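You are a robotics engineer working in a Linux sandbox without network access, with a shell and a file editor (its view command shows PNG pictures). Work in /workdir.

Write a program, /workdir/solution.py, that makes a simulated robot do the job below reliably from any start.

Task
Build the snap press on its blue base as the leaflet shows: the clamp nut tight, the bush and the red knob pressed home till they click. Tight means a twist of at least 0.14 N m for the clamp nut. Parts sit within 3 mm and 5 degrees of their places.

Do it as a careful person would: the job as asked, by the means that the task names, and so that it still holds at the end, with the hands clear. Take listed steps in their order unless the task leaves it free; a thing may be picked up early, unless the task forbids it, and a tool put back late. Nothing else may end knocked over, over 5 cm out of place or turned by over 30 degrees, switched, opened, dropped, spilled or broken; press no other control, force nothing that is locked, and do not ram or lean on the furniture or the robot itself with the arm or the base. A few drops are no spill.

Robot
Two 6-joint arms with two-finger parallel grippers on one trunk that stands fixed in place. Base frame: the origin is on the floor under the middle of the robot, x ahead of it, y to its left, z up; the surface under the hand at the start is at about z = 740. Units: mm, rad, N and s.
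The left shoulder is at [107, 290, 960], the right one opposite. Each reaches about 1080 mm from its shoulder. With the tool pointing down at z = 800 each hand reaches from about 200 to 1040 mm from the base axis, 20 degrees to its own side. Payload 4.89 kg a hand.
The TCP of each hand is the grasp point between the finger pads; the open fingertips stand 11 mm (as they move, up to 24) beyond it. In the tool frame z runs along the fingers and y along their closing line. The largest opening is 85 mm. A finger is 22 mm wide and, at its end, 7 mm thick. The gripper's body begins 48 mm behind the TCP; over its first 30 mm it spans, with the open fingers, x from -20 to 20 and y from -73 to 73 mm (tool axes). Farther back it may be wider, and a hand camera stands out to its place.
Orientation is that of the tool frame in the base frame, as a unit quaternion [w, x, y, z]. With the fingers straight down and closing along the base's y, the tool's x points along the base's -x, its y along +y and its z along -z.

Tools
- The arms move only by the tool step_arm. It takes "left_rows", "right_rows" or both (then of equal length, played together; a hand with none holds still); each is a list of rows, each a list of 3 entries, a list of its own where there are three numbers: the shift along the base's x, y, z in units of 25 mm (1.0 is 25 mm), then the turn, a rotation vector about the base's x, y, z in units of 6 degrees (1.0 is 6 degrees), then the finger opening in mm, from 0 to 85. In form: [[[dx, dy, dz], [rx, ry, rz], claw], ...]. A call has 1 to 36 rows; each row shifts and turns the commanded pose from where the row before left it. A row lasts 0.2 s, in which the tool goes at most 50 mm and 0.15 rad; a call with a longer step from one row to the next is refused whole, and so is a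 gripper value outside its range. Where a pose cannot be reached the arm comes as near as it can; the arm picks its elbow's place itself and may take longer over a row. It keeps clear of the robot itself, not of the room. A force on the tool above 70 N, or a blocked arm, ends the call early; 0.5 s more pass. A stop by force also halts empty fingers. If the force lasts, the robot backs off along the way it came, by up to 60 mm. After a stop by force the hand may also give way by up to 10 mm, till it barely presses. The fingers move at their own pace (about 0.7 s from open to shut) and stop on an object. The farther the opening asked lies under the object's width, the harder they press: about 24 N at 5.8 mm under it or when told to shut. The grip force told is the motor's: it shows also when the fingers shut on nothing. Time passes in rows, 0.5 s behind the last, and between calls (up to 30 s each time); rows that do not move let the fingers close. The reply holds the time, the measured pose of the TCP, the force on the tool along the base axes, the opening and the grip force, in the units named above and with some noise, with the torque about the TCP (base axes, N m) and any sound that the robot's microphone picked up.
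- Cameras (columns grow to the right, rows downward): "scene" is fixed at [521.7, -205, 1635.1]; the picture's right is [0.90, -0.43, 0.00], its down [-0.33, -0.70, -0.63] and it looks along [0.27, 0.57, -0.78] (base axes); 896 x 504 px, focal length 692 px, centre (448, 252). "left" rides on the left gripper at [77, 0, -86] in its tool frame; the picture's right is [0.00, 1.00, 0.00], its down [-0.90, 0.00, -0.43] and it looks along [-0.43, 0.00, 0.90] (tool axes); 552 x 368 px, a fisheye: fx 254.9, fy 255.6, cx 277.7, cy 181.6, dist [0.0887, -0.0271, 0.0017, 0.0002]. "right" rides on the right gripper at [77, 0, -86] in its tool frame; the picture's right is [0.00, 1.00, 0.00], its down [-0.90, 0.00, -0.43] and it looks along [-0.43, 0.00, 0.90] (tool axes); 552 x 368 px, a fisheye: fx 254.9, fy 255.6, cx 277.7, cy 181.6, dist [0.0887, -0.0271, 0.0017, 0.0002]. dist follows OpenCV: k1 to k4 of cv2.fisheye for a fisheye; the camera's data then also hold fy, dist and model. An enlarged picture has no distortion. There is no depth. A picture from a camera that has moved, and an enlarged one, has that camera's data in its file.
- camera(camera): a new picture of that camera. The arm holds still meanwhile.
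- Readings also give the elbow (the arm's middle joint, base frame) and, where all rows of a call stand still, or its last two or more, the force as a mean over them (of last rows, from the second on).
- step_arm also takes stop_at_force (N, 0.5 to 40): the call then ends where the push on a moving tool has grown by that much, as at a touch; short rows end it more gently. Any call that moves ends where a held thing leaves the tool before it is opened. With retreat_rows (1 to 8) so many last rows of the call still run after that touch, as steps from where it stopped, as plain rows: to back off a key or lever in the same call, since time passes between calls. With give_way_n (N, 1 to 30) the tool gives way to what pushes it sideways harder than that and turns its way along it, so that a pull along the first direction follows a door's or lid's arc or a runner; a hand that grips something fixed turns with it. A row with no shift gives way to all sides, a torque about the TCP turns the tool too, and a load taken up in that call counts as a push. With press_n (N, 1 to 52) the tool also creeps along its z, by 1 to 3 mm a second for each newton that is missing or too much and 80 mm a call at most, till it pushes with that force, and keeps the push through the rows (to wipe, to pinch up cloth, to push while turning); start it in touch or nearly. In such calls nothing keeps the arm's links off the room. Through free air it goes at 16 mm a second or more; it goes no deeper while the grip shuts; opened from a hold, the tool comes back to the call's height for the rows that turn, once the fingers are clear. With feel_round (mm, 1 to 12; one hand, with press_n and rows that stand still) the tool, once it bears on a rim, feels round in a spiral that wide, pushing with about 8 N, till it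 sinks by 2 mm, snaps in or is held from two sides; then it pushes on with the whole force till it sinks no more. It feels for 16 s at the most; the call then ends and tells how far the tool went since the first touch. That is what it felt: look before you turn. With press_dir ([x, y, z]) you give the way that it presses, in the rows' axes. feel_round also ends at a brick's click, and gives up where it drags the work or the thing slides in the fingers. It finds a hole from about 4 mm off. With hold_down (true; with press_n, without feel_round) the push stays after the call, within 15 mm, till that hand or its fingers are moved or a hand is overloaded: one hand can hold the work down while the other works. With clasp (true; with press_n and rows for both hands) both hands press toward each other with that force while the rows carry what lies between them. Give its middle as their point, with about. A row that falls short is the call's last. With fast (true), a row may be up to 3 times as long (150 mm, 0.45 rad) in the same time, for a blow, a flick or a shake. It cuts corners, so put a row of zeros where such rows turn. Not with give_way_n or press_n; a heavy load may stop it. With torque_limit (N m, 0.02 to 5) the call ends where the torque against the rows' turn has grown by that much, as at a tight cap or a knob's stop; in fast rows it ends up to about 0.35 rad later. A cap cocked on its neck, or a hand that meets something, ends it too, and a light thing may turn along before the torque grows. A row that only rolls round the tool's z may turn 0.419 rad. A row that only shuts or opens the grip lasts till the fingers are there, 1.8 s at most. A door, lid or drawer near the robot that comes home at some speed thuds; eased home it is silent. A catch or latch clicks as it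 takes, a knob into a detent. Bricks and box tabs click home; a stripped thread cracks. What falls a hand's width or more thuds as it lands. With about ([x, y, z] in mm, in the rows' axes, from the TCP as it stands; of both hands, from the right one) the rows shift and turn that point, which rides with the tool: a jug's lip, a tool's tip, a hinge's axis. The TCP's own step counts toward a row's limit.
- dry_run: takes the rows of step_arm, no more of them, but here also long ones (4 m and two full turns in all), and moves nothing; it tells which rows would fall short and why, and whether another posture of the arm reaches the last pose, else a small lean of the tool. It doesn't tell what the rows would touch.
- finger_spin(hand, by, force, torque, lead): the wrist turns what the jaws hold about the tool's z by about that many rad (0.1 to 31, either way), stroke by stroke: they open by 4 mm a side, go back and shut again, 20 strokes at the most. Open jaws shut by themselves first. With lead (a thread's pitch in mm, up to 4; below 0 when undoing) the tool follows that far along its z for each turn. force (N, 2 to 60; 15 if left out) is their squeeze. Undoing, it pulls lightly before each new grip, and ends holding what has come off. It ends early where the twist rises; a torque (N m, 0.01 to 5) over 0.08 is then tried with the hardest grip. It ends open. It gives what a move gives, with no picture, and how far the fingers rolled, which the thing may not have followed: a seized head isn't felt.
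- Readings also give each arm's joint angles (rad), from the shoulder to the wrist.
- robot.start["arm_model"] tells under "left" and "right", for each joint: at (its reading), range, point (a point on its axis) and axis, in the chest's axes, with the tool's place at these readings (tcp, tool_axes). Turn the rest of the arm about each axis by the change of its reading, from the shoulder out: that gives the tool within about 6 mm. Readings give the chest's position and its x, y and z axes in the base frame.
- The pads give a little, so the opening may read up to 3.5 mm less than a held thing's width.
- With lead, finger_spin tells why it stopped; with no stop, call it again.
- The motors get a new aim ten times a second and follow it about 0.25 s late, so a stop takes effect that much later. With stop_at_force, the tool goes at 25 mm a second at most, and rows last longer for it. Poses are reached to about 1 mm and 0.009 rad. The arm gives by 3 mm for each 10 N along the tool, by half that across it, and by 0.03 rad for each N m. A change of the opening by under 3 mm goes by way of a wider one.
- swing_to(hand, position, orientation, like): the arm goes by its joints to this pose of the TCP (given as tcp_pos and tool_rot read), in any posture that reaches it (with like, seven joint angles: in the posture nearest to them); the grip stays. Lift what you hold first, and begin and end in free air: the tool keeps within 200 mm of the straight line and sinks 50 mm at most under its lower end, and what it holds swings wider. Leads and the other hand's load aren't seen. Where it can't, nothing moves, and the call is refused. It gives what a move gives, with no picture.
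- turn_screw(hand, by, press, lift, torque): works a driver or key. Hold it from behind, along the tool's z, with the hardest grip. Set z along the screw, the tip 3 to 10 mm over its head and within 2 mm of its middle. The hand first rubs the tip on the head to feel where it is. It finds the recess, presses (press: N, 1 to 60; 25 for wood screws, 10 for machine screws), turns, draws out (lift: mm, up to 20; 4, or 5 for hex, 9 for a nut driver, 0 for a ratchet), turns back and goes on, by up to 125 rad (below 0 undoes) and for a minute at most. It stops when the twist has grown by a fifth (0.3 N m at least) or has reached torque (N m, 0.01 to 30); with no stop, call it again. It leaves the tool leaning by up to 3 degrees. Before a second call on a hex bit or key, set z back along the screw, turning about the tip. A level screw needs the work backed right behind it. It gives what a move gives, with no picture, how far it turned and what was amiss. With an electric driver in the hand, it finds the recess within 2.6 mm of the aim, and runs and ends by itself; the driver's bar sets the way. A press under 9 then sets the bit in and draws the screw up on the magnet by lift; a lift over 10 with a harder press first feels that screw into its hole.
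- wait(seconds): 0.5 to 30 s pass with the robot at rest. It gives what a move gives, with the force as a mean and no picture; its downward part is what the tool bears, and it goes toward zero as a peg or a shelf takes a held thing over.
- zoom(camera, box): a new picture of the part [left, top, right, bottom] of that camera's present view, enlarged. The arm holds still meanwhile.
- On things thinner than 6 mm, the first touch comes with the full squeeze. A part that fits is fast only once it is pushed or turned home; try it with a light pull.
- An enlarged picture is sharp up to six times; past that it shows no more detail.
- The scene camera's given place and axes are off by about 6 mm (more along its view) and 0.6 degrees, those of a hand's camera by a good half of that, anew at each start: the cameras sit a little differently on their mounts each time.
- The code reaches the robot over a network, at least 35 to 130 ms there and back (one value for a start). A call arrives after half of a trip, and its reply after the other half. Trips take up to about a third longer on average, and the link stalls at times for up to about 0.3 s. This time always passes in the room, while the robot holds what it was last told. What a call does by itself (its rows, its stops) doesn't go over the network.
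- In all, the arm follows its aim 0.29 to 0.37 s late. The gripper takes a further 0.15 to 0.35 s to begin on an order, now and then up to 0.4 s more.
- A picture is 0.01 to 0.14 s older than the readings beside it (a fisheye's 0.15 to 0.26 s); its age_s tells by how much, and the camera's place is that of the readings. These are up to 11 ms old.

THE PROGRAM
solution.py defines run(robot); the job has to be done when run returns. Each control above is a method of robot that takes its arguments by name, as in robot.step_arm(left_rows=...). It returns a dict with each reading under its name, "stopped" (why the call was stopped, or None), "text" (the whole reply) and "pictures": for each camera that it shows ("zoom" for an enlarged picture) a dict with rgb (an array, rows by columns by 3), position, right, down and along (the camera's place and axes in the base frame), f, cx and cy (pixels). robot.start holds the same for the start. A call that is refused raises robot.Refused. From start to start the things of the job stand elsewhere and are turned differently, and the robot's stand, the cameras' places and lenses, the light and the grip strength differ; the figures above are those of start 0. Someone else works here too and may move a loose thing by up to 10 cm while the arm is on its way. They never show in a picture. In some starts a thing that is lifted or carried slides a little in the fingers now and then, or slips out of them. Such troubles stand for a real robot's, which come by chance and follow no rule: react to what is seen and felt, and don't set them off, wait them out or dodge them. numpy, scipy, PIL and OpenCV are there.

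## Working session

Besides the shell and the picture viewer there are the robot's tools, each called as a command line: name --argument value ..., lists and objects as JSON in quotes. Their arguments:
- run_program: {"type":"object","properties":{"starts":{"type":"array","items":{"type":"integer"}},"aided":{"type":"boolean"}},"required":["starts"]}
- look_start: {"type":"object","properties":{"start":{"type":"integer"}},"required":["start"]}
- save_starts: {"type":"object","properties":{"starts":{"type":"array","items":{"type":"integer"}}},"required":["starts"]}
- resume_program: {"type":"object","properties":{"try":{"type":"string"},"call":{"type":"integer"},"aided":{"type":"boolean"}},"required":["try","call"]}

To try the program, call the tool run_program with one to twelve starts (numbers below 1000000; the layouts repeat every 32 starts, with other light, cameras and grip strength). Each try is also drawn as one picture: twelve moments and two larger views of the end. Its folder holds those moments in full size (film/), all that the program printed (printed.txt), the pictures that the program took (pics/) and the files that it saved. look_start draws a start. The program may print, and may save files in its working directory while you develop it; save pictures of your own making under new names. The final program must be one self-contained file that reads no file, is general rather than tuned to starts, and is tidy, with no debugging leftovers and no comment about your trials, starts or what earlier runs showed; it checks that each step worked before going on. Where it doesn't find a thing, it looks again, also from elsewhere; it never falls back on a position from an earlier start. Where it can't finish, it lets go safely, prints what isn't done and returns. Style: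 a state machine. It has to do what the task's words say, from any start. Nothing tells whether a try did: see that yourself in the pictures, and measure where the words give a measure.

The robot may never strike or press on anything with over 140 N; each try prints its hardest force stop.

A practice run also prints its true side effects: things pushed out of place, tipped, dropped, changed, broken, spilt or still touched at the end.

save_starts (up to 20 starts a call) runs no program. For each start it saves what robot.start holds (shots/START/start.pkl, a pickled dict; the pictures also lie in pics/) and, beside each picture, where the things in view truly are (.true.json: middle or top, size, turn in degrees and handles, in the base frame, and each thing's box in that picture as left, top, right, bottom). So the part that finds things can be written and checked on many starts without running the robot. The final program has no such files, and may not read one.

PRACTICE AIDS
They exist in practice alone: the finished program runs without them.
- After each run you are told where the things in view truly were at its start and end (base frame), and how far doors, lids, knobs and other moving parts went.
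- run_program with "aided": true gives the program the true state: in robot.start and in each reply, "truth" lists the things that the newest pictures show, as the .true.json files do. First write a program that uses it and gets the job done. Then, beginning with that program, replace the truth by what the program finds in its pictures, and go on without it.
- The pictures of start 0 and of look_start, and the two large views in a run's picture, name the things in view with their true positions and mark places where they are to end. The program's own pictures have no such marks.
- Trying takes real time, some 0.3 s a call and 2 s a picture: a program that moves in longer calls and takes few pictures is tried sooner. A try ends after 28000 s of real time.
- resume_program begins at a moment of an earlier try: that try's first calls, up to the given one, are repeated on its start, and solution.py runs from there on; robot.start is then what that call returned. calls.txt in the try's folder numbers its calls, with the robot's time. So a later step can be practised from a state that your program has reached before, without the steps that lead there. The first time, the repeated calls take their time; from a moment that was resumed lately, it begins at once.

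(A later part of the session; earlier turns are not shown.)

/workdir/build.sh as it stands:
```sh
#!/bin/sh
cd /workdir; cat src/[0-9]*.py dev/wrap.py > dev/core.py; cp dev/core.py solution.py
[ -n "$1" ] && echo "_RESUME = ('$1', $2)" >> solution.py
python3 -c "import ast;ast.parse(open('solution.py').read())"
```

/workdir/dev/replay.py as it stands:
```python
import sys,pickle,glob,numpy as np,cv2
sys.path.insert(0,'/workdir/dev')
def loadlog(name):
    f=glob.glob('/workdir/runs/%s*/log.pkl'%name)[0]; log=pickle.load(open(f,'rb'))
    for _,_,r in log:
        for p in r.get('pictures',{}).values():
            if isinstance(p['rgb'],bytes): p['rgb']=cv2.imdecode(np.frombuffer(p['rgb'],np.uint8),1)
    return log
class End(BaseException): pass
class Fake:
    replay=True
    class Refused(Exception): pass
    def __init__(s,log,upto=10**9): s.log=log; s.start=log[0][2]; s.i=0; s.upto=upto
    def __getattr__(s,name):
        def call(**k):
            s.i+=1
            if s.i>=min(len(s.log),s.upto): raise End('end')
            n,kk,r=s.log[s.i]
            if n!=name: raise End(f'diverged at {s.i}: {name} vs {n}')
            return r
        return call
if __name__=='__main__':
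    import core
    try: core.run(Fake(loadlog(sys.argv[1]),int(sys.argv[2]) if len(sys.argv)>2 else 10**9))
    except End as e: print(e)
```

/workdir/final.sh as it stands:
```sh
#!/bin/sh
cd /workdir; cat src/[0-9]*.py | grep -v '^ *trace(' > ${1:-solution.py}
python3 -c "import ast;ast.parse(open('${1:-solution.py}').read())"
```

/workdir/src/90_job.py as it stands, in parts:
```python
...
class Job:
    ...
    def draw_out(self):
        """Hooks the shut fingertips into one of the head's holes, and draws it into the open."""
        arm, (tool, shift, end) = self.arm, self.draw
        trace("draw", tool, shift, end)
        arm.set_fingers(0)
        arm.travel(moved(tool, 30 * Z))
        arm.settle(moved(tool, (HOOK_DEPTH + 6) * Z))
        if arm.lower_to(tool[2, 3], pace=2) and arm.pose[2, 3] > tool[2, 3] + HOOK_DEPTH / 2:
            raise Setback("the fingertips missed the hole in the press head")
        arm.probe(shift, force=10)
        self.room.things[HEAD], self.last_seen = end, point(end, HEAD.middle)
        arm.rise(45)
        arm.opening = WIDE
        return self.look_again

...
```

View /workdir/runs/046_start28/film.png

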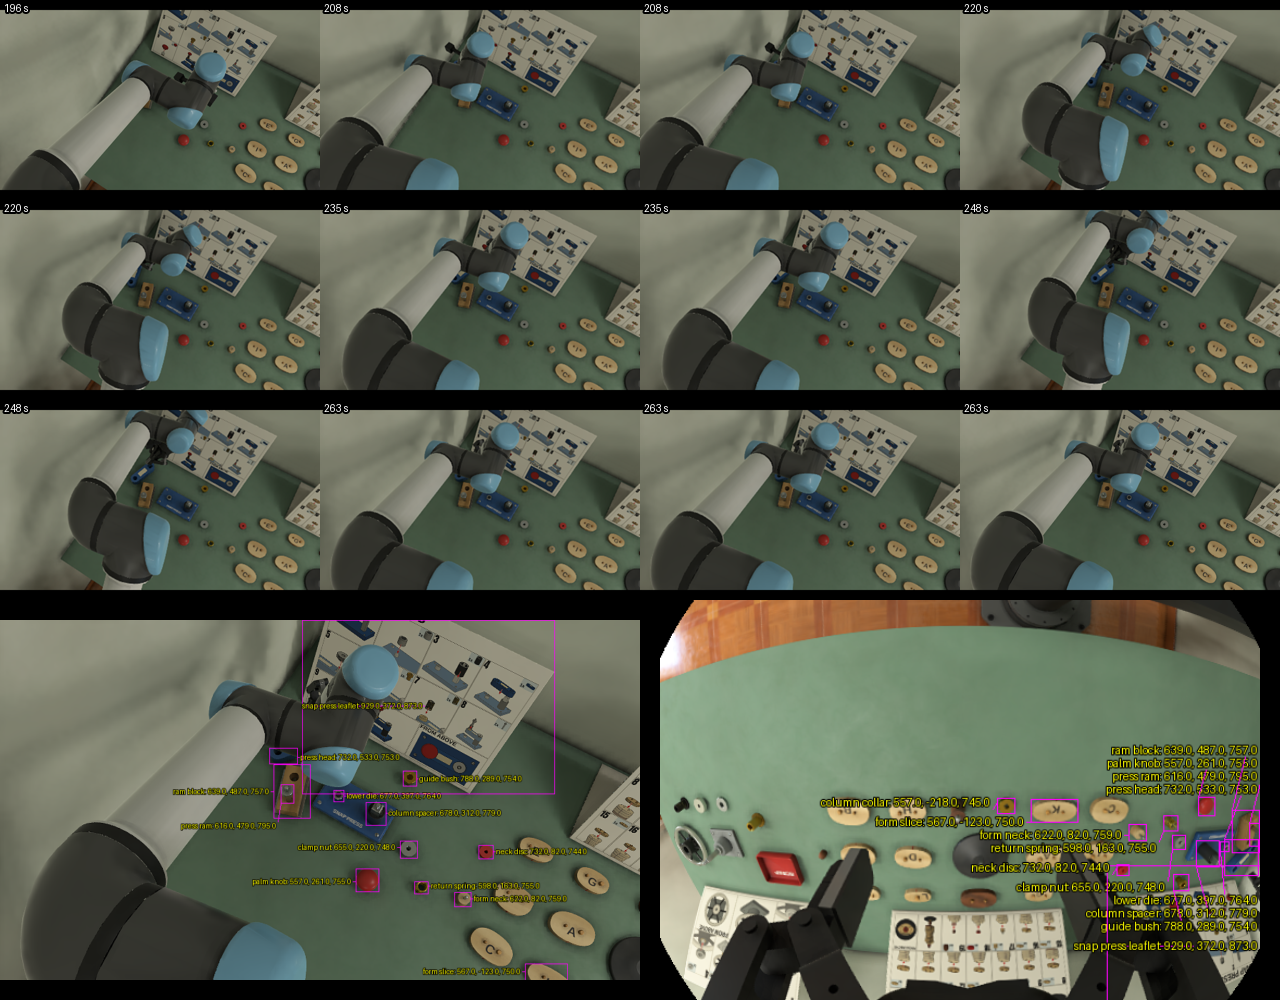

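```bash
cd /workdir/dev && cat > t29.py <<'E'
from replay import *
log=loadlog('046_start28')
for i in (16,17,18,19,20,31,32,33,34):
    n,k,r=log[i]
    print(i+100,n,r.get('left_tcp_pos'),r.get('left_force'),r.get('left_moment'),{a:b for a,b in k.items() if 'rows' not in a}, [l for l in r['text'].split('\n') if not l.startswith(('left','right','time','chest'))])
E
python3 t29.py | cut -c1-520
```

```text
116 step_arm [743.0, 584.1, 796.9] [-0.1, 0.3, -0.4] [0.02, -0.02, -0.02] {} []
117 step_arm [743.1, 584.2, 796.9] [0.5, 0.1, -1.2] [0.03, 0.01, 0.01] {} []
118 step_arm [743.1, 583.8, 786.6] [-0.3, 0.2, 0.1] [-0.01, -0.01, 0.04] {'stop_at_force': 3.0} []
119 step_arm [765.1, 533.3, 786.0] [-0.1, 0.0, 0.2] [-0.03, -0.03, 0.0] {'stop_at_force': 10} ["stopped in row 13 (left hand): the force on the tool changed by as much as was asked; the commanded pose now lies on the row's line, as far along as the tool got"]
120 step_arm [765.5, 533.9, 831.8] [-0.7, 0.0, 0.3] [-0.01, 0.02, 0.05] {} []
131 step_arm [765.6, 538.3, 797.3] [0.6, -0.1, 0.3] [0.01, 0.02, -0.02] {} []
132 step_arm [764.6, 537.2, 798.4] [0.2, -0.3, 0.0] [-0.02, -0.04, 0.0] {} []
133 step_arm [765.2, 537.6, 786.8] [-0.8, -0.4, -0.1] [-0.03, 0.0, 0.02] {'stop_at_force': 3.0} []
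134 step_arm [773.5, 498.8, 787.1] [-0.5, 1.2, 1.1] [0.06, -0.03, -0.02] {'stop_at_force': 10} []
```

```bash
cd /workdir && tail -n 17 solution.py > /tmp/patch.py && head -2 /tmp/patch.py; for r in runs/042_start10[3-6]; do echo $r; grep -m1 "approach press head" $r/trace.txt; grep -m1 "confirm press head" $r/trace.txt; done
```

```text
_cases=[(54,SQUARE_AT),(46,BORE_AT),(54,BORE_AT),(38,BORE_AT),(46,SQUARE_AT),(38,SQUARE_AT)]
_hooks=hooks
runs/042_start103
[103 201s] == approach press head
[105 207s] confirm press head <741.5 235.0 740.5 t0.1 y-28> 0.86 [ 0.41 -0.61 -0.08]
runs/042_start104
[98 190s] == approach press head
[100 195s] confirm press head <728.4 381.9 740.6 t0.1 y108> 0.88 [ 0.75  0.06 -0.13]
runs/042_start105
[125 241s] == approach press head
[127 249s] confirm press head <803.5 206.5 740.5 t0.1 y-134> 0.85 [-0.05 -0.42 -0.15]
runs/042_start106
[117 191s] == approach press head
[119 197s] confirm press head <538.2 249.4 740.4 t0.1 y179> 0.84 [ 0.02 -0.07 -0.17]
```

```bash
cd /workdir && ./build.sh 042_start106 117 && sed 's/^_cases=.*/_cases=[(38,BORE_AT),(46,BORE_AT),(54,BORE_AT),(54,SQUARE_AT),(46,SQUARE_AT),(38,BORE_AT),(54,BORE_AT)]/' /tmp/patch.py >> solution.py
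```

```text
(no output)
```

resume_program --try "042_start106" --call 117 --aided true

```text
start 106: the program ran to its end; ended at 411 s after 113 calls; force stops 0; side effects: none; picture: runs/047_start106/film.png
truly, at the start (base frame, mm): lower die middle [680.0, 527.0, 748.0], turned 164.0 degrees; column spacer middle [612.0, 533.0, 763.0], turned -177.0 degrees; press head middle [538.0, 249.0, 753.0], turned -1.0 degrees; return spring middle [604.0, 195.0, 755.0], turned 179.0 degrees; press ram middle [747.0, 531.0, 795.0], turned -100.0 degrees; clamp nut middle [816.0, 299.0, 748.0], turned 136.0 degrees; guide bush middle [638.0, 416.0, 754.0], turned 152.0 degrees; palm knob middle [538.0, 351.0, 755.0], turned -119.0 degrees; form slice middle [618.0, -3.0, 750.0], turned -97.0 degrees; form neck middle [672.0, 82.0, 759.0], turned -90.0 degrees; form slice middle [617.0, -123.0, 750.0], turned -91.0 degrees; form slice middle [722.0, -3.0, 750.0], turned -90.0 degrees; form slice middle [728.0, -123.0, 750.0], turned -84.0 degrees; neck disc middle [782.0, 82.0, 744.0], turned -90.0 degrees; column collar middle [607.0, -218.0, 745.0], turned -90.0 degrees; form slice middle [836.0, -3.0, 750.0], turned -83.0 degrees
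truly, at the end (base frame, mm): lower die middle [727.0, 397.0, 764.0], turned 134.0 degrees; column spacer middle [727.0, 312.0, 779.0], turned -117.0 degrees; press head middle [438.0, 260.0, 753.0], turned -2.0 degrees; return spring middle [604.0, 195.0, 755.0], turned 179.0 degrees; press ram middle [747.0, 531.0, 795.0], turned -100.0 degrees; clamp nut middle [816.0, 299.0, 748.0], turned 136.0 degrees; guide bush middle [638.0, 416.0, 754.0], turned 152.0 degrees; palm knob middle [538.0, 351.0, 755.0], turned -119.0 degrees; form neck middle [672.0, 82.0, 759.0], turned -90.0 degrees; form slice middle [618.0, -3.0, 750.0], turned -97.0 degrees; form slice middle [722.0, -3.0, 750.0], turned -90.0 degrees; neck disc middle [782.0, 82.0, 744.0], turned -90.0 degrees; column collar middle [607.0, -218.0, 745.0], turned -90.0 degrees
not done: the press head
not done: the clamp nut
not done: the guide bush
not done: the return spring
not done: the press ram
not done: the palm knob
real 225 cpu 81
```

```bash
cd /workdir && grep -v "== \|confirm\|TRUTH" runs/047_start106/trace.txt | cut -c1-170 | head -40
```

```text
[119 194s] case 38 (42.5, 0.0) True
[119 194s] draw <501.9 250.0 787.4 t142.0 y180> [-40.     0.59   0.  ] <498.4 250.0 740.4 t0.0 y179>
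[132 223s] identify blue [503.98 251.14 752.62] 3730.84 press head <504.5 251.2 740.6 t0.0 y179> 0.82
[133 223s] identify steel [508.34 250.59 752.62] 831.80 clamp nut <496.7 243.3 783.0 t90.0 y89> 0.47
[134 223s] identify steel [701.45 338.13 752.62] 110.61 clamp nut <696.8 334.0 740.6 t0.0 y-0> 0.16
[136 229s] case 46 (42.5, 0.0) True
[136 229s] draw <471.7 251.3 786.4 t134.0 y180> [-37.46  14.03   0.05] <466.9 260.0 740.5 t0.1 y173>
[149 256s] identify blue [472.37 259.52 752.62] 3722.44 press head <473.4 259.4 740.5 t0.0 y176> 0.83
[150 256s] identify steel [476.96 258.78 752.62] 819.25 clamp nut <466.1 267.9 783.0 t90.0 y-95> 0.48
[152 260s] case 54 (42.5, 0.0) True
[152 260s] draw <443.8 262.2 784.9 t126.0 y180> [-39.91   2.74   0.05] <433.5 262.0 740.5 t0.1 y176>
[165 287s] identify blue [440.41 262.97 752.62] 3726.87 press head <441.1 263.1 740.6 t0.0 y178> 0.83
[166 287s] identify steel [444.59 262.55 752.62] 823.07 clamp nut <433.4 271.3 783.1 t90.0 y-92> 0.50
[168 292s] case 54 (-42.5, 0.0) True
[168 292s] draw <496.5 261.9 784.8 t126.0 y180> [ 37.16 -14.81  -0.06] <478.9 253.3 740.4 t0.1 y172>
[177 311s]     step_arm [518.2, 252.9, 783.9] F [-0.7, 0.4, 1.0] gap 0.00 ['stopped in row 7 (left hand): TOUCH']
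[181 316s] identify blue [463.71 257.99 752.62] 3847.43 press head <464.4 257.6 740.5 t0.0 y175> 0.84
[182 316s] identify steel [466.85 257.41 752.62] 854.29 clamp nut <461.2 264.8 783.0 t90.0 y80> 0.50
[184 320s] case 46 (-42.5, 0.0) True
[184 320s] draw <516.4 254.0 786.3 t134.0 y180> [39.86 -3.29 -0.05] <504.4 254.2 740.4 t0.1 y175>
[191 339s]     step_arm [531.7, 253.3, 785.5] F [-0.5, 0.9, -0.1] gap 0.00 ['stopped in row 6 (left hand): TOUCH']
[195 344s] identify blue [477.8  256.11 752.62] 3872.42 press head <479.3 255.9 740.6 t0.0 y176> 0.79
[196 344s] identify steel [481.13 255.45 752.62] 869.80 clamp nut <477.1 263.7 783.1 t90.0 y-97> 0.49
[197 344s] identify steel [701.97 350.06 752.62] 81.04 clamp nut <697.1 356.3 740.6 t0.0 y-0> 0.16
[198 344s] identify steel [701.15 331.37 752.62] 61.45 clamp nut <697.0 334.0 740.6 t0.0 y-0> 0.16
[200 351s] case 38 (42.5, 0.0) True
[200 351s] draw <442.8 258.7 787.5 t142.0 y180> [-39.9    2.85   0.05] <439.4 258.5 740.5 t0.1 y176>
[213 378s] identify blue [444.97 258.98 752.62] 3745.96 press head <445.7 258.8 740.6 t0.0 y177> 0.83
[214 378s] identify steel [449.61 258.29 752.62] 830.32 clamp nut <438.4 266.7 783.1 t90.0 y-94> 0.50
[216 383s] case 54 (42.5, 0.0) True
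[216 383s] draw <416.2 261.0 784.9 t126.0 y180> [-39.94   2.17   0.05] <406.0 260.9 740.6 t0.1 y177>
[225 404s]     step_arm [405.1, 262.5, 785.6] F [0.1, -0.2, 0.4] gap 0.00 ['stopped in row 4 (left hand): TOUCH']
[229 409s] identify blue [435.8  259.56 752.62] 3700.48 press head <437.5 259.7 740.6 t0.0 y178> 0.86
[230 409s] identify steel [442.78 259.01 752.62] 783.44 clamp nut <428.8 268.0 783.1 t90.0 y-93> 0.54
```

```bash
cd /workdir && for f in runs/03[4-9]*/trace.txt runs/04[0-5]*/trace.txt; do awk -v f=$f '/identify steel/ && $NF>0.48 && /<[0-9.]+ [0-9.]+ (7[6-9][0-9]|8[0-9][0-9])\.[0-9] t/ {n++; l=$0} END{if(n) print f, n, l}' $f; done | cut -c1-190 | head -20; grep -c . /dev/null; grep -l "gone clamp nut\|gone lower die" runs/03[4-9]*/trace.txt runs/04*/trace.txt | wc -l; grep -n "clamp nut" runs/042_start106/trace.txt | head -8 | cut -c1-170
```

```text
runs/038_start80/trace.txt 1 [47 73s] identify steel [849.23 351.74 752.73] 252.63 clamp nut <834.1 358.5 773.2 t90.0 y15> 0.55
runs/042_start106/trace.txt 1 [33 52s] identify steel [539.76 250.69 752.62] 861.10 lower die <526.5 240.1 776.6 t90.0 y89> 0.49
0
0
15:[34 52s] identify steel [818.43 299.59 752.62] 549.52 clamp nut <817.1 299.4 740.6 t0.0 y-0> 0.54
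18:[39 66s] identify steel [696.63 356.4  752.62] 424.29 clamp nut <681.3 347.0 757.1 t90.0 y164> 0.29
19:[40 66s] identify steel [781.83  78.55 752.62] 182.49 clamp nut <782.2 79.2 757.1 t90.0 y-56> 0.07
21:[42 66s] identify steel [670.26  69.53 752.62] 123.83 clamp nut <667.3 74.4 757.1 t90.0 y-13> 0.10
23:[46 75s] identify steel [767.75 498.21 752.62] 679.64 clamp nut <774.1 513.2 757.1 t90.0 y-102> 0.23
24:[47 75s] identify steel [695.95 354.93 752.62] 486.43 clamp nut <686.2 355.0 757.1 t90.0 y178> 0.22
25:[50 81s] identify steel [537.25 239.54 752.62] 1038.69 clamp nut <535.7 252.7 783.1 t90.0 y-125> 0.19
26:[51 81s] identify steel [588.   237.56 752.62] 635.96 clamp nut <583.7 248.7 783.1 t90.0 y16> 0.33
```

```bash
cd /workdir && sed -i 's/arm.probe(shift, force=10)/arm.probe(shift, force=18)/' src/90_job.py && ./final.sh && awk 'length>120' solution.py; grep -n -i -E "trace|truth|open\(|pickle|_cases|_RESUME" solution.py; diff dev/final_043.py solution.py; python3 -m pyflakes solution.py 2>/dev/null
```

```text
1277a1278,1279
> HOOK_DEPTH, HOOK_STEP = 4.5, 10.0
> TRAIL = 92.0  # how far behind the hole by which it is drawn the head pivots on the table
1414a1417,1462
> def hooks(place):
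>     """Tool poses with which a corner of the shut fingertips dips into a hole at a place."""
>     axes = np.array([tool_axes(way + flip, lean * DEG * np.array([math.cos(way), math.sin(way)]))
>                      for way in circle(18) for flip in (0, math.pi) for lean in (38, 46, 54)])
>     corners = fingertip(0) * axes[:, :, 2] - 11 * np.sign(axes[:, 2, :1]) * axes[:, :, 0]
>     return frame(place - HOOK_DEPTH * Z - corners, axes)
> 
> 
> def trailing(pose, hole, way):
>     """The head's poses, step by step, as it is drawn along a way by one of its holes."""
>     for _ in range(16):
>         ahead = TRAIL * unit(pose[:3, 0] * hole[0])
>         turn = heading(ahead + HOOK_STEP * way) - heading(ahead)
>         pose = nudged(pose, point(pose, hole), np.r_[HOOK_STEP * way, turn * Z])
>         yield pose
> 
> 
> def plan_draw(room):
>     """How to draw the head, as it lies flat, to where it can be gripped: tool pose, shift and end pose; or None."""
>     start, others, draws = room.things[HEAD], room.without(HEAD), []
>     if abs(start[2, 2]) < 0.98:
>         return None
>     takes = np.concatenate([grips(HEAD)[0] @ spin(turn) for turn in (0, math.pi)])
> 
>     def clearance(pose):
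>         body = apply(pose, HEAD.points)
>         return min(room.gaps(body, 0, others), room.clutter_gaps(body, 0))
> 
>     for at in (SQUARE_AT, BORE_AT):
>         hole = np.array([*at, HEAD.height * (start[2, 2] > 0)])
>         tools = hooks(point(start, hole))
>         hooking = stance_costs(room, HEAD, tools, 0, 0, 45)
>         tools, hooking = tools[np.isfinite(hooking)], hooking[np.isfinite(hooking)]
>         for way in rotation(np.outer(np.arange(-100, 101, 20) * DEG, Z)) @ unit(start[:3, 0] * hole[0]):
>             costs = hooking
>             for count, pose in enumerate(trailing(start, hole, way), 1):
>                 shift = count * HOOK_STEP * way
>                 costs = np.maximum(costs, stance_costs(room, HEAD, moved(tools, shift), 0, 0, 45))
>                 if not np.isfinite(costs).any() or clearance(pose) < min(clearance(start) - 1, 3):
>                     break
>                 if count % 4 == 0:
>                     taking = stance_costs(room, HEAD, pose @ takes, HEAD.width, PLAY, 45).min()
>                     draws.append((-costs.min() - taking - 0.1 * count, tools[costs.argmin()], shift, pose))
>     return next((draw[1:] for draw in best(draws) if np.isfinite(draw[0])), None)
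> 
> 
1471c1519
<         self.move = None
---
>         self.move = self.draw = None
1585c1633
<         """Takes up the nearest neighbour of a part that the fingers cannot get at, or else looks at them anew."""
---
>         """Moves a neighbour of a part that the fingers cannot get at, or draws the part out, or else looks anew."""
1594a1643,1646
>         self.wanted = shape
>         self.draw = plan_draw(room) if shape is HEAD else None
>         if self.draw:
>             return self.draw_out
1598a1651,1671
>     def draw_out(self):
>         """Hooks the shut fingertips into one of the head's holes, and draws it into the open."""
>         arm, (tool, shift, end) = self.arm, self.draw
>         arm.set_fingers(0)
>         arm.travel(moved(tool, 30 * Z))
>         arm.settle(moved(tool, (HOOK_DEPTH + 6) * Z))
>         if arm.lower_to(tool[2, 3], pace=2) and arm.pose[2, 3] > tool[2, 3] + HOOK_DEPTH / 2:
>             raise Setback("the fingertips missed the hole in the press head")
>         arm.probe(shift, force=18)
>         self.room.things[HEAD], self.last_seen = end, point(end, HEAD.middle)
>         arm.rise(45)
>         arm.opening = WIDE
>         return self.look_again
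> 
>     def look_again(self):
>         """Looks how the part that was left on the table has come to lie."""
>         if self.eye.look_at(self.last_seen, 220):
>             self.eye.forget(self.wanted)
>             self.eye.scan()
>         return self.choose
> 
1663,1664c1736,1737
<         """Leaves the held part on the table, to be gripped anew, and looks how it has come to lie."""
<         arm, goal, shape = self.arm, self.move.goal, self.arm.held
---
>         """Leaves the held part on the table, to be gripped anew."""
>         arm, goal = self.arm, self.move.goal
1674,1677c1747
<         if self.eye.look_at(self.last_seen, 220):
<             self.eye.forget(shape)
<             self.eye.scan()
<         return self.choose
---
>         return self.look_again
```

run_program --starts '[54,55,56,57,58,59,60,61,62,63]' --aided false

```text
start 54: the program ran to its end; ended at 724 s after 291 calls; force stops 0; side effects: none; picture: runs/048_start54/film.png
truly, at the start (base frame, mm): lower die middle [553.0, 263.0, 748.0], turned 53.0 degrees; column spacer middle [829.0, 368.0, 763.0], turned -179.0 degrees; press head middle [678.0, 144.0, 753.0], turned -157.0 degrees; return spring middle [502.0, 275.0, 755.0], turned -117.0 degrees; press ram middle [798.0, 467.0, 795.0], turned -93.0 degrees; clamp nut middle [689.0, 440.0, 748.0], turned 170.0 degrees; guide bush middle [535.0, 429.0, 754.0], turned -160.0 degrees; palm knob middle [792.0, 100.0, 755.0], turned 32.0 degrees; form slice middle [618.0, -53.0, 750.0], turned -97.0 degrees; form neck middle [672.0, 32.0, 759.0], turned -90.0 degrees; form slice middle [617.0, -173.0, 750.0], turned -91.0 degrees; form slice middle [722.0, -53.0, 750.0], turned -90.0 degrees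; form slice middle [728.0, -173.0, 750.0], turned -84.0 degrees; neck disc middle [782.0, 32.0, 744.0], turned -90.0 degrees; column collar middle [607.0, -268.0, 745.0], turned -90.0 degrees; form slice middle [836.0, -53.0, 750.0], turned -83.0 degrees
truly, at the end (base frame, mm): lower die middle [727.0, 347.0, 764.0], turned 53.0 degrees; column spacer middle [728.0, 262.0, 779.0], turned 136.0 degrees; press head middle [727.0, 305.0, 814.0], turned -90.0 degrees; return spring middle [726.0, 348.0, 851.0], turned -42.0 degrees; press ram middle [727.0, 347.0, 839.0], turned -108.0 degrees; clamp nut middle [727.0, 262.0, 836.0], turned 95.0 degrees; guide bush middle [727.0, 347.0, 821.0], turned -160.0 degrees; palm knob middle [726.0, 348.0, 891.0], turned 92.0 degrees; form neck middle [672.0, 32.0, 759.0], turned -90.0 degrees; column collar middle [607.0, -268.0, 745.0], turned -90.0 degrees
the press is built

start 55: the program ran to its end; ended at 760 s after 305 calls; force stops 0; side effects: none; picture: runs/048_start55/film.png
truly, at the start (base frame, mm): lower die middle [503.0, 468.0, 748.0], turned -54.0 degrees; column spacer middle [488.0, 88.0, 763.0], turned -163.0 degrees; press head middle [539.0, 200.0, 753.0], turned -127.0 degrees; return spring middle [533.0, 353.0, 755.0], turned -91.0 degrees; press ram middle [679.0, 443.0, 795.0], turned -120.0 degrees; clamp nut middle [645.0, 105.0, 748.0], turned -77.0 degrees; guide bush middle [696.0, 522.0, 754.0], turned 113.0 degrees; palm knob middle [416.0, 221.0, 755.0], turned 89.0 degrees; form neck middle [572.0, 32.0, 759.0], turned -90.0 degrees; form slice middle [518.0, -53.0, 750.0], turned -97.0 degrees; form slice middle [622.0, -53.0, 750.0], turned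 -90.0 degrees; neck disc middle [682.0, 32.0, 744.0], turned -90.0 degrees; form slice middle [736.0, -53.0, 750.0], turned -83.0 degrees; form slice middle [517.0, -173.0, 750.0], turned -91.0 degrees; form slice middle [628.0, -173.0, 750.0], turned -84.0 degrees; form slice middle [735.0, -173.0, 750.0], turned -92.0 degrees
truly, at the end (base frame, mm): lower die middle [627.0, 347.0, 764.0], turned -100.0 degrees; column spacer middle [627.0, 262.0, 779.0], turned -178.0 degrees; press head middle [627.0, 305.0, 814.0], turned -90.0 degrees; return spring middle [628.0, 348.0, 851.0], turned -31.0 degrees; press ram middle [627.0, 347.0, 839.0], turned 165.0 degrees; clamp nut middle [627.0, 262.0, 836.0], turned -63.0 degrees; guide bush middle [627.0, 347.0, 821.0], turned 52.0 degrees; palm knob middle [627.0, 348.0, 891.0], turned 59.0 degrees; column collar middle [507.0, -268.0, 745.0], turned -90.0 degrees; form slice middle [517.0, -173.0, 750.0], turned -91.0 degrees; form neck middle [572.0, 32.0, 759.0], turned -90.0 degrees; ram block middle [701.0, 430.0, 757.0], turned -30.0 degrees; form foot middle [627.0, -313.0, 762.0], turned -90.0 degrees
the press is built

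start 56: the program ran to its end; ended at 825 s after 360 calls; force stops 0; side effects: none; picture: runs/048_start56/film.png
truly, at the start (base frame, mm): lower die middle [711.0, 440.0, 748.0], turned -105.0 degrees; column spacer middle [850.0, 117.0, 763.0], turned -135.0 degrees; press head middle [867.0, 366.0, 753.0], turned -45.0 degrees; return spring middle [595.0, 315.0, 755.0], turned 120.0 degrees; press ram middle [806.0, 471.0, 795.0], turned -83.0 degrees; clamp nut middle [608.0, 193.0, 748.0], turned -140.0 degrees; guide bush middle [882.0, 182.0, 754.0], turned 28.0 degrees; palm knob middle [677.0, 299.0, 755.0], turned -71.0 degrees; form slice middle [668.0, -53.0, 750.0], turned -97.0 degrees; form neck middle [722.0, 32.0, 759.0], turned -90.0 degrees; form slice middle [667.0, -173.0, 750.0], turned -91.0 degrees; form slice middle [772.0, -53.0, 750.0], turned -90.0 degrees; neck disc middle [832.0, 32.0, 744.0], turned -90.0 degrees; form slice middle [778.0, -173.0, 750.0], turned -84.0 degrees; column collar middle [657.0, -268.0, 745.0], turned -90.0 degrees; form slice middle [886.0, -53.0, 750.0], turned -83.0 degrees
truly, at the end (base frame, mm): lower die middle [777.0, 347.0, 764.0], turned -99.0 degrees; column spacer middle [777.0, 261.0, 779.0], turned 165.0 degrees; press head middle [777.0, 305.0, 814.0], turned -90.0 degrees; return spring middle [776.0, 346.0, 851.0], turned 151.0 degrees; press ram middle [777.0, 348.0, 839.0], turned -112.0 degrees; clamp nut middle [777.0, 262.0, 836.0], turned -139.0 degrees; guide bush middle [777.0, 347.0, 821.0], turned 28.0 degrees; palm knob middle [777.0, 349.0, 891.0], turned -26.0 degrees; form neck middle [722.0, 32.0, 759.0], turned -90.0 degrees; ram block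 middle [831.0, 475.0, 757.0], turned 7.0 degrees
setback: the lower die left the fingers
the press is built

start 57: the program ran to its end; ended at 796 s after 317 calls; force stops 0; side effects: none; picture: runs/048_start57/film.png
truly, at the start (base frame, mm): lower die middle [537.0, 250.0, 748.0], turned 112.0 degrees; column spacer middle [681.0, 212.0, 763.0], turned -18.0 degrees; press head middle [753.0, 420.0, 753.0], turned 80.0 degrees; return spring middle [770.0, 596.0, 755.0], turned -104.0 degrees; press ram middle [613.0, 486.0, 795.0], turned -62.0 degrees; clamp nut middle [790.0, 210.0, 748.0], turned -140.0 degrees; guide bush middle [701.0, 606.0, 754.0], turned -20.0 degrees; palm knob middle [523.0, 389.0, 755.0], turned -37.0 degrees; form slice middle [568.0, -3.0, 750.0], turned -97.0 degrees; form neck middle [622.0, 82.0, 759.0], turned -90.0 degrees; form slice middle [672.0, -3.0, 750.0], turned -90.0 degrees; form slice middle [567.0, -123.0, 750.0], turned -91.0 degrees; neck disc middle [732.0, 82.0, 744.0], turned -90.0 degrees; form slice middle [678.0, -123.0, 750.0], turned -84.0 degrees; form slice middle [786.0, -3.0, 750.0], turned -83.0 degrees; column collar middle [557.0, -218.0, 745.0], turned -90.0 degrees
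truly, at the end (base frame, mm): lower die middle [677.0, 397.0, 764.0], turned 97.0 degrees; column spacer middle [677.0, 312.0, 779.0], turned 57.0 degrees; press head middle [677.0, 355.0, 814.0], turned -90.0 degrees; return spring middle [677.0, 397.0, 851.0], turned -81.0 degrees; press ram middle [677.0, 397.0, 839.0], turned -103.0 degrees; clamp nut middle [677.0, 312.0, 836.0], turned -133.0 degrees; guide bush middle [677.0, 397.0, 821.0], turned -91.0 degrees; palm knob middle [677.0, 398.0, 891.0], turned -7.0 degrees; form neck middle [622.0, 82.0, 759.0], turned -90.0 degrees; ram block middle [635.0, 497.0, 757.0], turned 28.0 degrees; column collar middle [557.0, -218.0, 745.0], turned -90.0 degrees; form slice middle [568.0, -3.0, 750.0], turned -97.0 degrees; neck disc middle [732.0, 82.0, 744.0], turned -90.0 degrees; form slice middle [567.0, -123.0, 750.0], turned -91.0 degrees
the press is built

start 58: the program ran to its end; ended at 741 s after 309 calls; force stops 0; side effects: none; picture: runs/048_start58/film.png
truly, at the start (base frame, mm): lower die middle [757.0, 178.0, 748.0], turned -152.0 degrees; column spacer middle [551.0, 505.0, 763.0], turned -158.0 degrees; press head middle [775.0, 358.0, 753.0], turned -45.0 degrees; return spring middle [623.0, 153.0, 755.0], turned -162.0 degrees; press ram middle [724.0, 501.0, 795.0], turned -98.0 degrees; clamp nut middle [791.0, 262.0, 748.0], turned -16.0 degrees; guide bush middle [538.0, 337.0, 754.0], turned -87.0 degrees; palm knob middle [712.0, 111.0, 755.0], turned 116.0 degrees; form slice middle [568.0, -53.0, 750.0], turned -97.0 degrees; form neck middle [622.0, 32.0, 759.0], turned -90.0 degrees; form slice middle [672.0, -53.0, 750.0], turned -90.0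 degrees; form slice middle [567.0, -173.0, 750.0], turned -91.0 degrees
truly, at the end (base frame, mm): lower die middle [677.0, 347.0, 764.0], turned -87.0 degrees; column spacer middle [677.0, 262.0, 779.0], turned -68.0 degrees; press head middle [677.0, 305.0, 814.0], turned -90.0 degrees; return spring middle [677.0, 348.0, 851.0], turned -177.0 degrees; press ram middle [677.0, 348.0, 839.0], turned -164.0 degrees; clamp nut middle [677.0, 262.0, 836.0], turned -30.0 degrees; guide bush middle [677.0, 347.0, 821.0], turned -72.0 degrees; palm knob middle [678.0, 349.0, 891.0], turned -154.0 degrees; column collar middle [557.0, -268.0, 745.0], turned -90.0 degrees; form neck middle [622.0, 32.0, 759.0], turned -90.0 degrees; form slice middle [567.0, -173.0, 750.0], turned -91.0 degrees; ram block middle [749.0, 497.0, 757.0], turned -8.0 degrees
the press is built

start 59: the program ran to its end; ended at 841 s after 398 calls; force stops 0; side effects: sp spring on the floor; picture: runs/048_start59/film.png
truly, at the start (base frame, mm): lower die middle [567.0, 393.0, 748.0], turned 15.0 degrees; column spacer middle [668.0, 432.0, 763.0], turned -169.0 degrees; press head middle [754.0, 372.0, 753.0], turned -92.0 degrees; return spring middle [441.0, 363.0, 755.0], turned 155.0 degrees; press ram middle [515.0, 498.0, 795.0], turned -121.0 degrees; clamp nut middle [495.0, 290.0, 748.0], turned 166.0 degrees; guide bush middle [697.0, 533.0, 754.0], turned 26.0 degrees; palm knob middle [552.0, 174.0, 755.0], turned -172.0 degrees; form neck middle [572.0, 32.0, 759.0], turned -90.0 degrees; ram block middle [537.0, 485.0, 757.0], turned -31.0 degrees; form slice middle [519.0, -53.0, 750.0], turned -97.0 degrees; form slice middle [622.0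, -53.0, 750.0], turned -90.0 degrees; neck disc middle [682.0, 32.0, 744.0], turned -90.0 degrees; form slice middle [736.0, -53.0, 750.0], turned -83.0 degrees; form slice middle [518.0, -173.0, 750.0], turned -91.0 degrees; form slice middle [629.0, -173.0, 750.0], turned -84.0 degrees
truly, at the end (base frame, mm): lower die middle [627.0, 347.0, 764.0], turned 45.0 degrees; column spacer middle [626.0, 262.0, 779.0], turned -74.0 degrees; press head middle [627.0, 305.0, 815.0], turned -90.0 degrees; return spring middle [194.0, 241.0, 11.0], turned 16.0 degrees; press ram middle [515.0, 498.0, 795.0], turned -121.0 degrees; clamp nut middle [627.0, 262.0, 836.0], turned 137.0 degrees; guide bush middle [627.0, 347.0, 821.0], turned -42.0 degrees; palm knob middle [552.0, 174.0, 755.0], turned -172.0 degrees; ram block middle [537.0, 485.0, 757.0], turned -31.0 degrees; column collar middle [507.0, -268.0, 745.0], turned -90.0 degrees; form slice middle [518.0, -173.0, 750.0], turned -91.0 degrees; form neck middle [572.0, 32.0, 759.0], turned -90.0 degrees; form foot middle [627.0, -313.0, 762.0], turned -90.0 degrees
setback: the press head left the fingers
setback: the return spring left the fingers
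giving up: the return spring is nowhere to be seen
not done: the return spring
not done: the press ram
not done: the palm knob

start 60: the program ran to its end; ended at 801 s after 312 calls; force stops 0; side effects: none; picture: runs/048_start60/film.png
truly, at the start (base frame, mm): lower die middle [594.0, 353.0, 748.0], turned -61.0 degrees; column spacer middle [732.0, 166.0, 763.0], turned -48.0 degrees; press head middle [698.0, 583.0, 753.0], turned 14.0 degrees; return spring middle [598.0, 164.0, 755.0], turned 2.0 degrees; press ram middle [616.0, 479.0, 795.0], turned -71.0 degrees; clamp nut middle [655.0, 221.0, 748.0], turned -104.0 degrees; guide bush middle [788.0, 289.0, 754.0], turned 159.0 degrees; palm knob middle [557.0, 262.0, 755.0], turned -35.0 degrees; form slice middle [568.0, -3.0, 750.0], turned -97.0 degrees; form neck middle [622.0, 82.0, 759.0], turned -90.0 degrees; form slice middle [672.0, -3.0, 750.0], turned -90.0 degrees; form slice middle [568.0, -123.0, 750.0], turned -91.0 degrees; neck disc middle [732.0, 82.0, 744.0], turned -90.0 degrees; form slice middle [679.0, -123.0, 750.0], turned -84.0 degrees; form slice middle [786.0, -3.0, 750.0], turned -83.0 degrees; column collar middle [557.0, -218.0, 745.0], turned -90.0 degrees
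truly, at the end (base frame, mm): lower die middle [677.0, 397.0, 764.0], turned -76.0 degrees; column spacer middle [677.0, 313.0, 779.0], turned 28.0 degrees; press head middle [677.0, 355.0, 814.0], turned -90.0 degrees; return spring middle [677.0, 398.0, 851.0], turned 94.0 degrees; press ram middle [677.0, 398.0, 839.0], turned -55.0 degrees; clamp nut middle [677.0, 312.0, 836.0], turned -119.0 degrees; guide bush middle [677.0, 397.0, 821.0], turned -172.0 degrees; palm knob middle [677.0, 399.0, 891.0], turned 40.0 degrees; form neck middle [622.0, 82.0, 759.0], turned -90.0 degrees; ram block middle [639.0, 487.0, 757.0], turned 20.0 degrees; column collar middle [557.0, -218.0, 745.0], turned -90.0 degrees; form slice middle [568.0, -3.0, 750.0], turned -97.0 degrees; neck disc middle [732.0, 82.0, 744.0], turned -90.0 degrees; form slice middle [568.0, -123.0, 750.0], turned -91.0 degrees
the press is built

start 61: the program ran to its end; ended at 798 s after 353 calls; force stops 0; side effects: none; picture: runs/048_start61/film.png
truly, at the start (base frame, mm): lower die middle [520.0, 443.0, 748.0], turned 43.0 degrees; column spacer middle [706.0, 97.0, 763.0], turned 34.0 degrees; press head middle [778.0, 265.0, 753.0], turned 103.0 degrees; return spring middle [595.0, 478.0, 755.0], turned -36.0 degrees; press ram middle [699.0, 468.0, 795.0], turned -78.0 degrees; clamp nut middle [578.0, 315.0, 748.0], turned 56.0 degrees; guide bush middle [654.0, 501.0, 754.0], turned 179.0 degrees; palm knob middle [512.0, 225.0, 755.0], turned -150.0 degrees; form neck middle [622.0, 32.0, 759.0], turned -90.0 degrees; form slice middle [568.0, -53.0, 750.0], turned -97.0 degrees; form slice middle [672.0, -53.0, 750.0], turned -90.0 degrees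; neck disc middle [732.0, 32.0, 744.0], turned -90.0 degrees; form slice middle [567.0, -173.0, 750.0], turned -91.0 degrees; form slice middle [786.0, -53.0, 750.0], turned -83.0 degrees; form slice middle [678.0, -173.0, 750.0], turned -84.0 degrees; form slice middle [785.0, -173.0, 750.0], turned -92.0 degrees
truly, at the end (base frame, mm): lower die middle [677.0, 347.0, 764.0], turned 13.0 degrees; column spacer middle [676.0, 262.0, 779.0], turned 127.0 degrees; press head middle [677.0, 305.0, 814.0], turned -90.0 degrees; return spring middle [677.0, 347.0, 851.0], turned -50.0 degrees; press ram middle [677.0, 347.0, 839.0], turned -101.0 degrees; clamp nut middle [677.0, 262.0, 836.0], turned 57.0 degrees; guide bush middle [677.0, 347.0, 821.0], turned 149.0 degrees; palm knob middle [677.0, 348.0, 891.0], turned -75.0 degrees; column collar middle [557.0, -268.0, 745.0], turned -90.0 degrees; form neck middle [622.0, 32.0, 759.0], turned -90.0 degrees; ram block middle [723.0, 473.0, 757.0], turned 13.0 degrees; form slice middle [567.0, -173.0, 750.0], turned -91.0 degrees
setback: the press ram left the fingers
the press is built

start 62: the program ran to its end; ended at 771 s after 327 calls; force stops 0; side effects: none; picture: runs/048_start62/film.png
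truly, at the start (base frame, mm): lower die middle [774.0, 358.0, 748.0], turned 123.0 degrees; column spacer middle [581.0, 234.0, 763.0], turned 101.0 degrees; press head middle [800.0, 260.0, 753.0], turned 87.0 degrees; return spring middle [554.0, 401.0, 755.0], turned 45.0 degrees; press ram middle [675.0, 507.0, 795.0], turned -110.0 degrees; clamp nut middle [629.0, 148.0, 748.0], turned -125.0 degrees; guide bush middle [704.0, 258.0, 770.0], turned 143.0 degrees; palm knob middle [567.0, 314.0, 755.0], turned 144.0 degrees; form slice middle [569.0, -53.0, 750.0], turned -97.0 degrees; form neck middle [622.0, 32.0, 759.0], turned -90.0 degrees; form slice middle [672.0, -53.0, 750.0], turned -90.0 degrees; form slice middle [568.0, -173.0, 750.0], turned -91.0 degrees; neck disc middle [732.0, 32.0, 744.0], turned -90.0 degrees; form slice middle [679.0, -173.0, 750.0], turned -84.0 degrees; form slice middle [786.0, -53.0, 750.0], turned -83.0 degrees; column collar middle [557.0, -268.0, 745.0], turned -90.0 degrees
truly, at the end (base frame, mm): lower die middle [677.0, 348.0, 764.0], turned 123.0 degrees; column spacer middle [676.0, 263.0, 779.0], turned 131.0 degrees; press head middle [677.0, 305.0, 814.0], turned -90.0 degrees; return spring middle [677.0, 349.0, 851.0], turned 61.0 degrees; press ram middle [677.0, 348.0, 839.0], turned -171.0 degrees; clamp nut middle [677.0, 262.0, 836.0], turned -106.0 degrees; guide bush middle [677.0, 347.0, 821.0], turned 159.0 degrees; palm knob middle [677.0, 349.0, 891.0], turned -155.0 degrees; column collar middle [557.0, -268.0, 745.0], turned -90.0 degrees; form neck middle [622.0, 32.0, 759.0], turned -90.0 degrees; ram block middle [698.0, 498.0, 757.0], turned -20.0 degrees; form slice middle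 [568.0, -173.0, 750.0], turned -91.0 degrees
the press is built

start 63: the program ran to its end; ended at 780 s after 311 calls; force stops 0; side effects: none; picture: runs/048_start63/film.png
truly, at the start (base frame, mm): lower die middle [561.0, 327.0, 748.0], turned -89.0 degrees; column spacer middle [499.0, 75.0, 763.0], turned 180.0 degrees; press head middle [720.0, 336.0, 753.0], turned -88.0 degrees; return spring middle [627.0, 142.0, 755.0], turned 107.0 degrees; press ram middle [679.0, 467.0, 795.0], turned -96.0 degrees; clamp nut middle [495.0, 168.0, 748.0], turned -55.0 degrees; guide bush middle [621.0, 286.0, 770.0], turned 146.0 degrees; palm knob middle [466.0, 345.0, 755.0], turned 153.0 degrees; form slice middle [518.0, -53.0, 750.0], turned -97.0 degrees; form neck middle [572.0, 32.0, 759.0], turned -90.0 degrees; form slice middle [622.0, -53.0, 750.0], turned -90.0 degrees; form slice middle [517.0, -173.0, 750.0], turned -91.0 degrees; neck disc middle [682.0, 32.0, 744.0], turned -90.0 degrees; form slice middle [628.0, -173.0, 750.0], turned -84.0 degrees; form slice middle [736.0, -53.0, 750.0], turned -83.0 degrees
truly, at the end (base frame, mm): lower die middle [627.0, 347.0, 764.0], turned -89.0 degrees; column spacer middle [627.0, 262.0, 779.0], turned -180.0 degrees; press head middle [627.0, 305.0, 814.0], turned -90.0 degrees; return spring middle [627.0, 348.0, 851.0], turned 107.0 degrees; press ram middle [627.0, 347.0, 839.0], turned -36.0 degrees; clamp nut middle [627.0, 262.0, 836.0], turned -51.0 degrees; guide bush middle [627.0, 347.0, 821.0], turned -138.0 degrees; palm knob middle [627.0, 348.0, 891.0], turned 123.0 degrees; column collar middle [507.0, -268.0, 745.0], turned -90.0 degrees; form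 slice middle [517.0, -173.0, 750.0], turned -91.0 degrees; form neck middle [572.0, 32.0, 759.0], turned -90.0 degrees; form foot middle [627.0, -313.0, 762.0], turned -90.0 degrees; ram block middle [704.0, 464.0, 757.0], turned -6.0 degrees
the press is built
```

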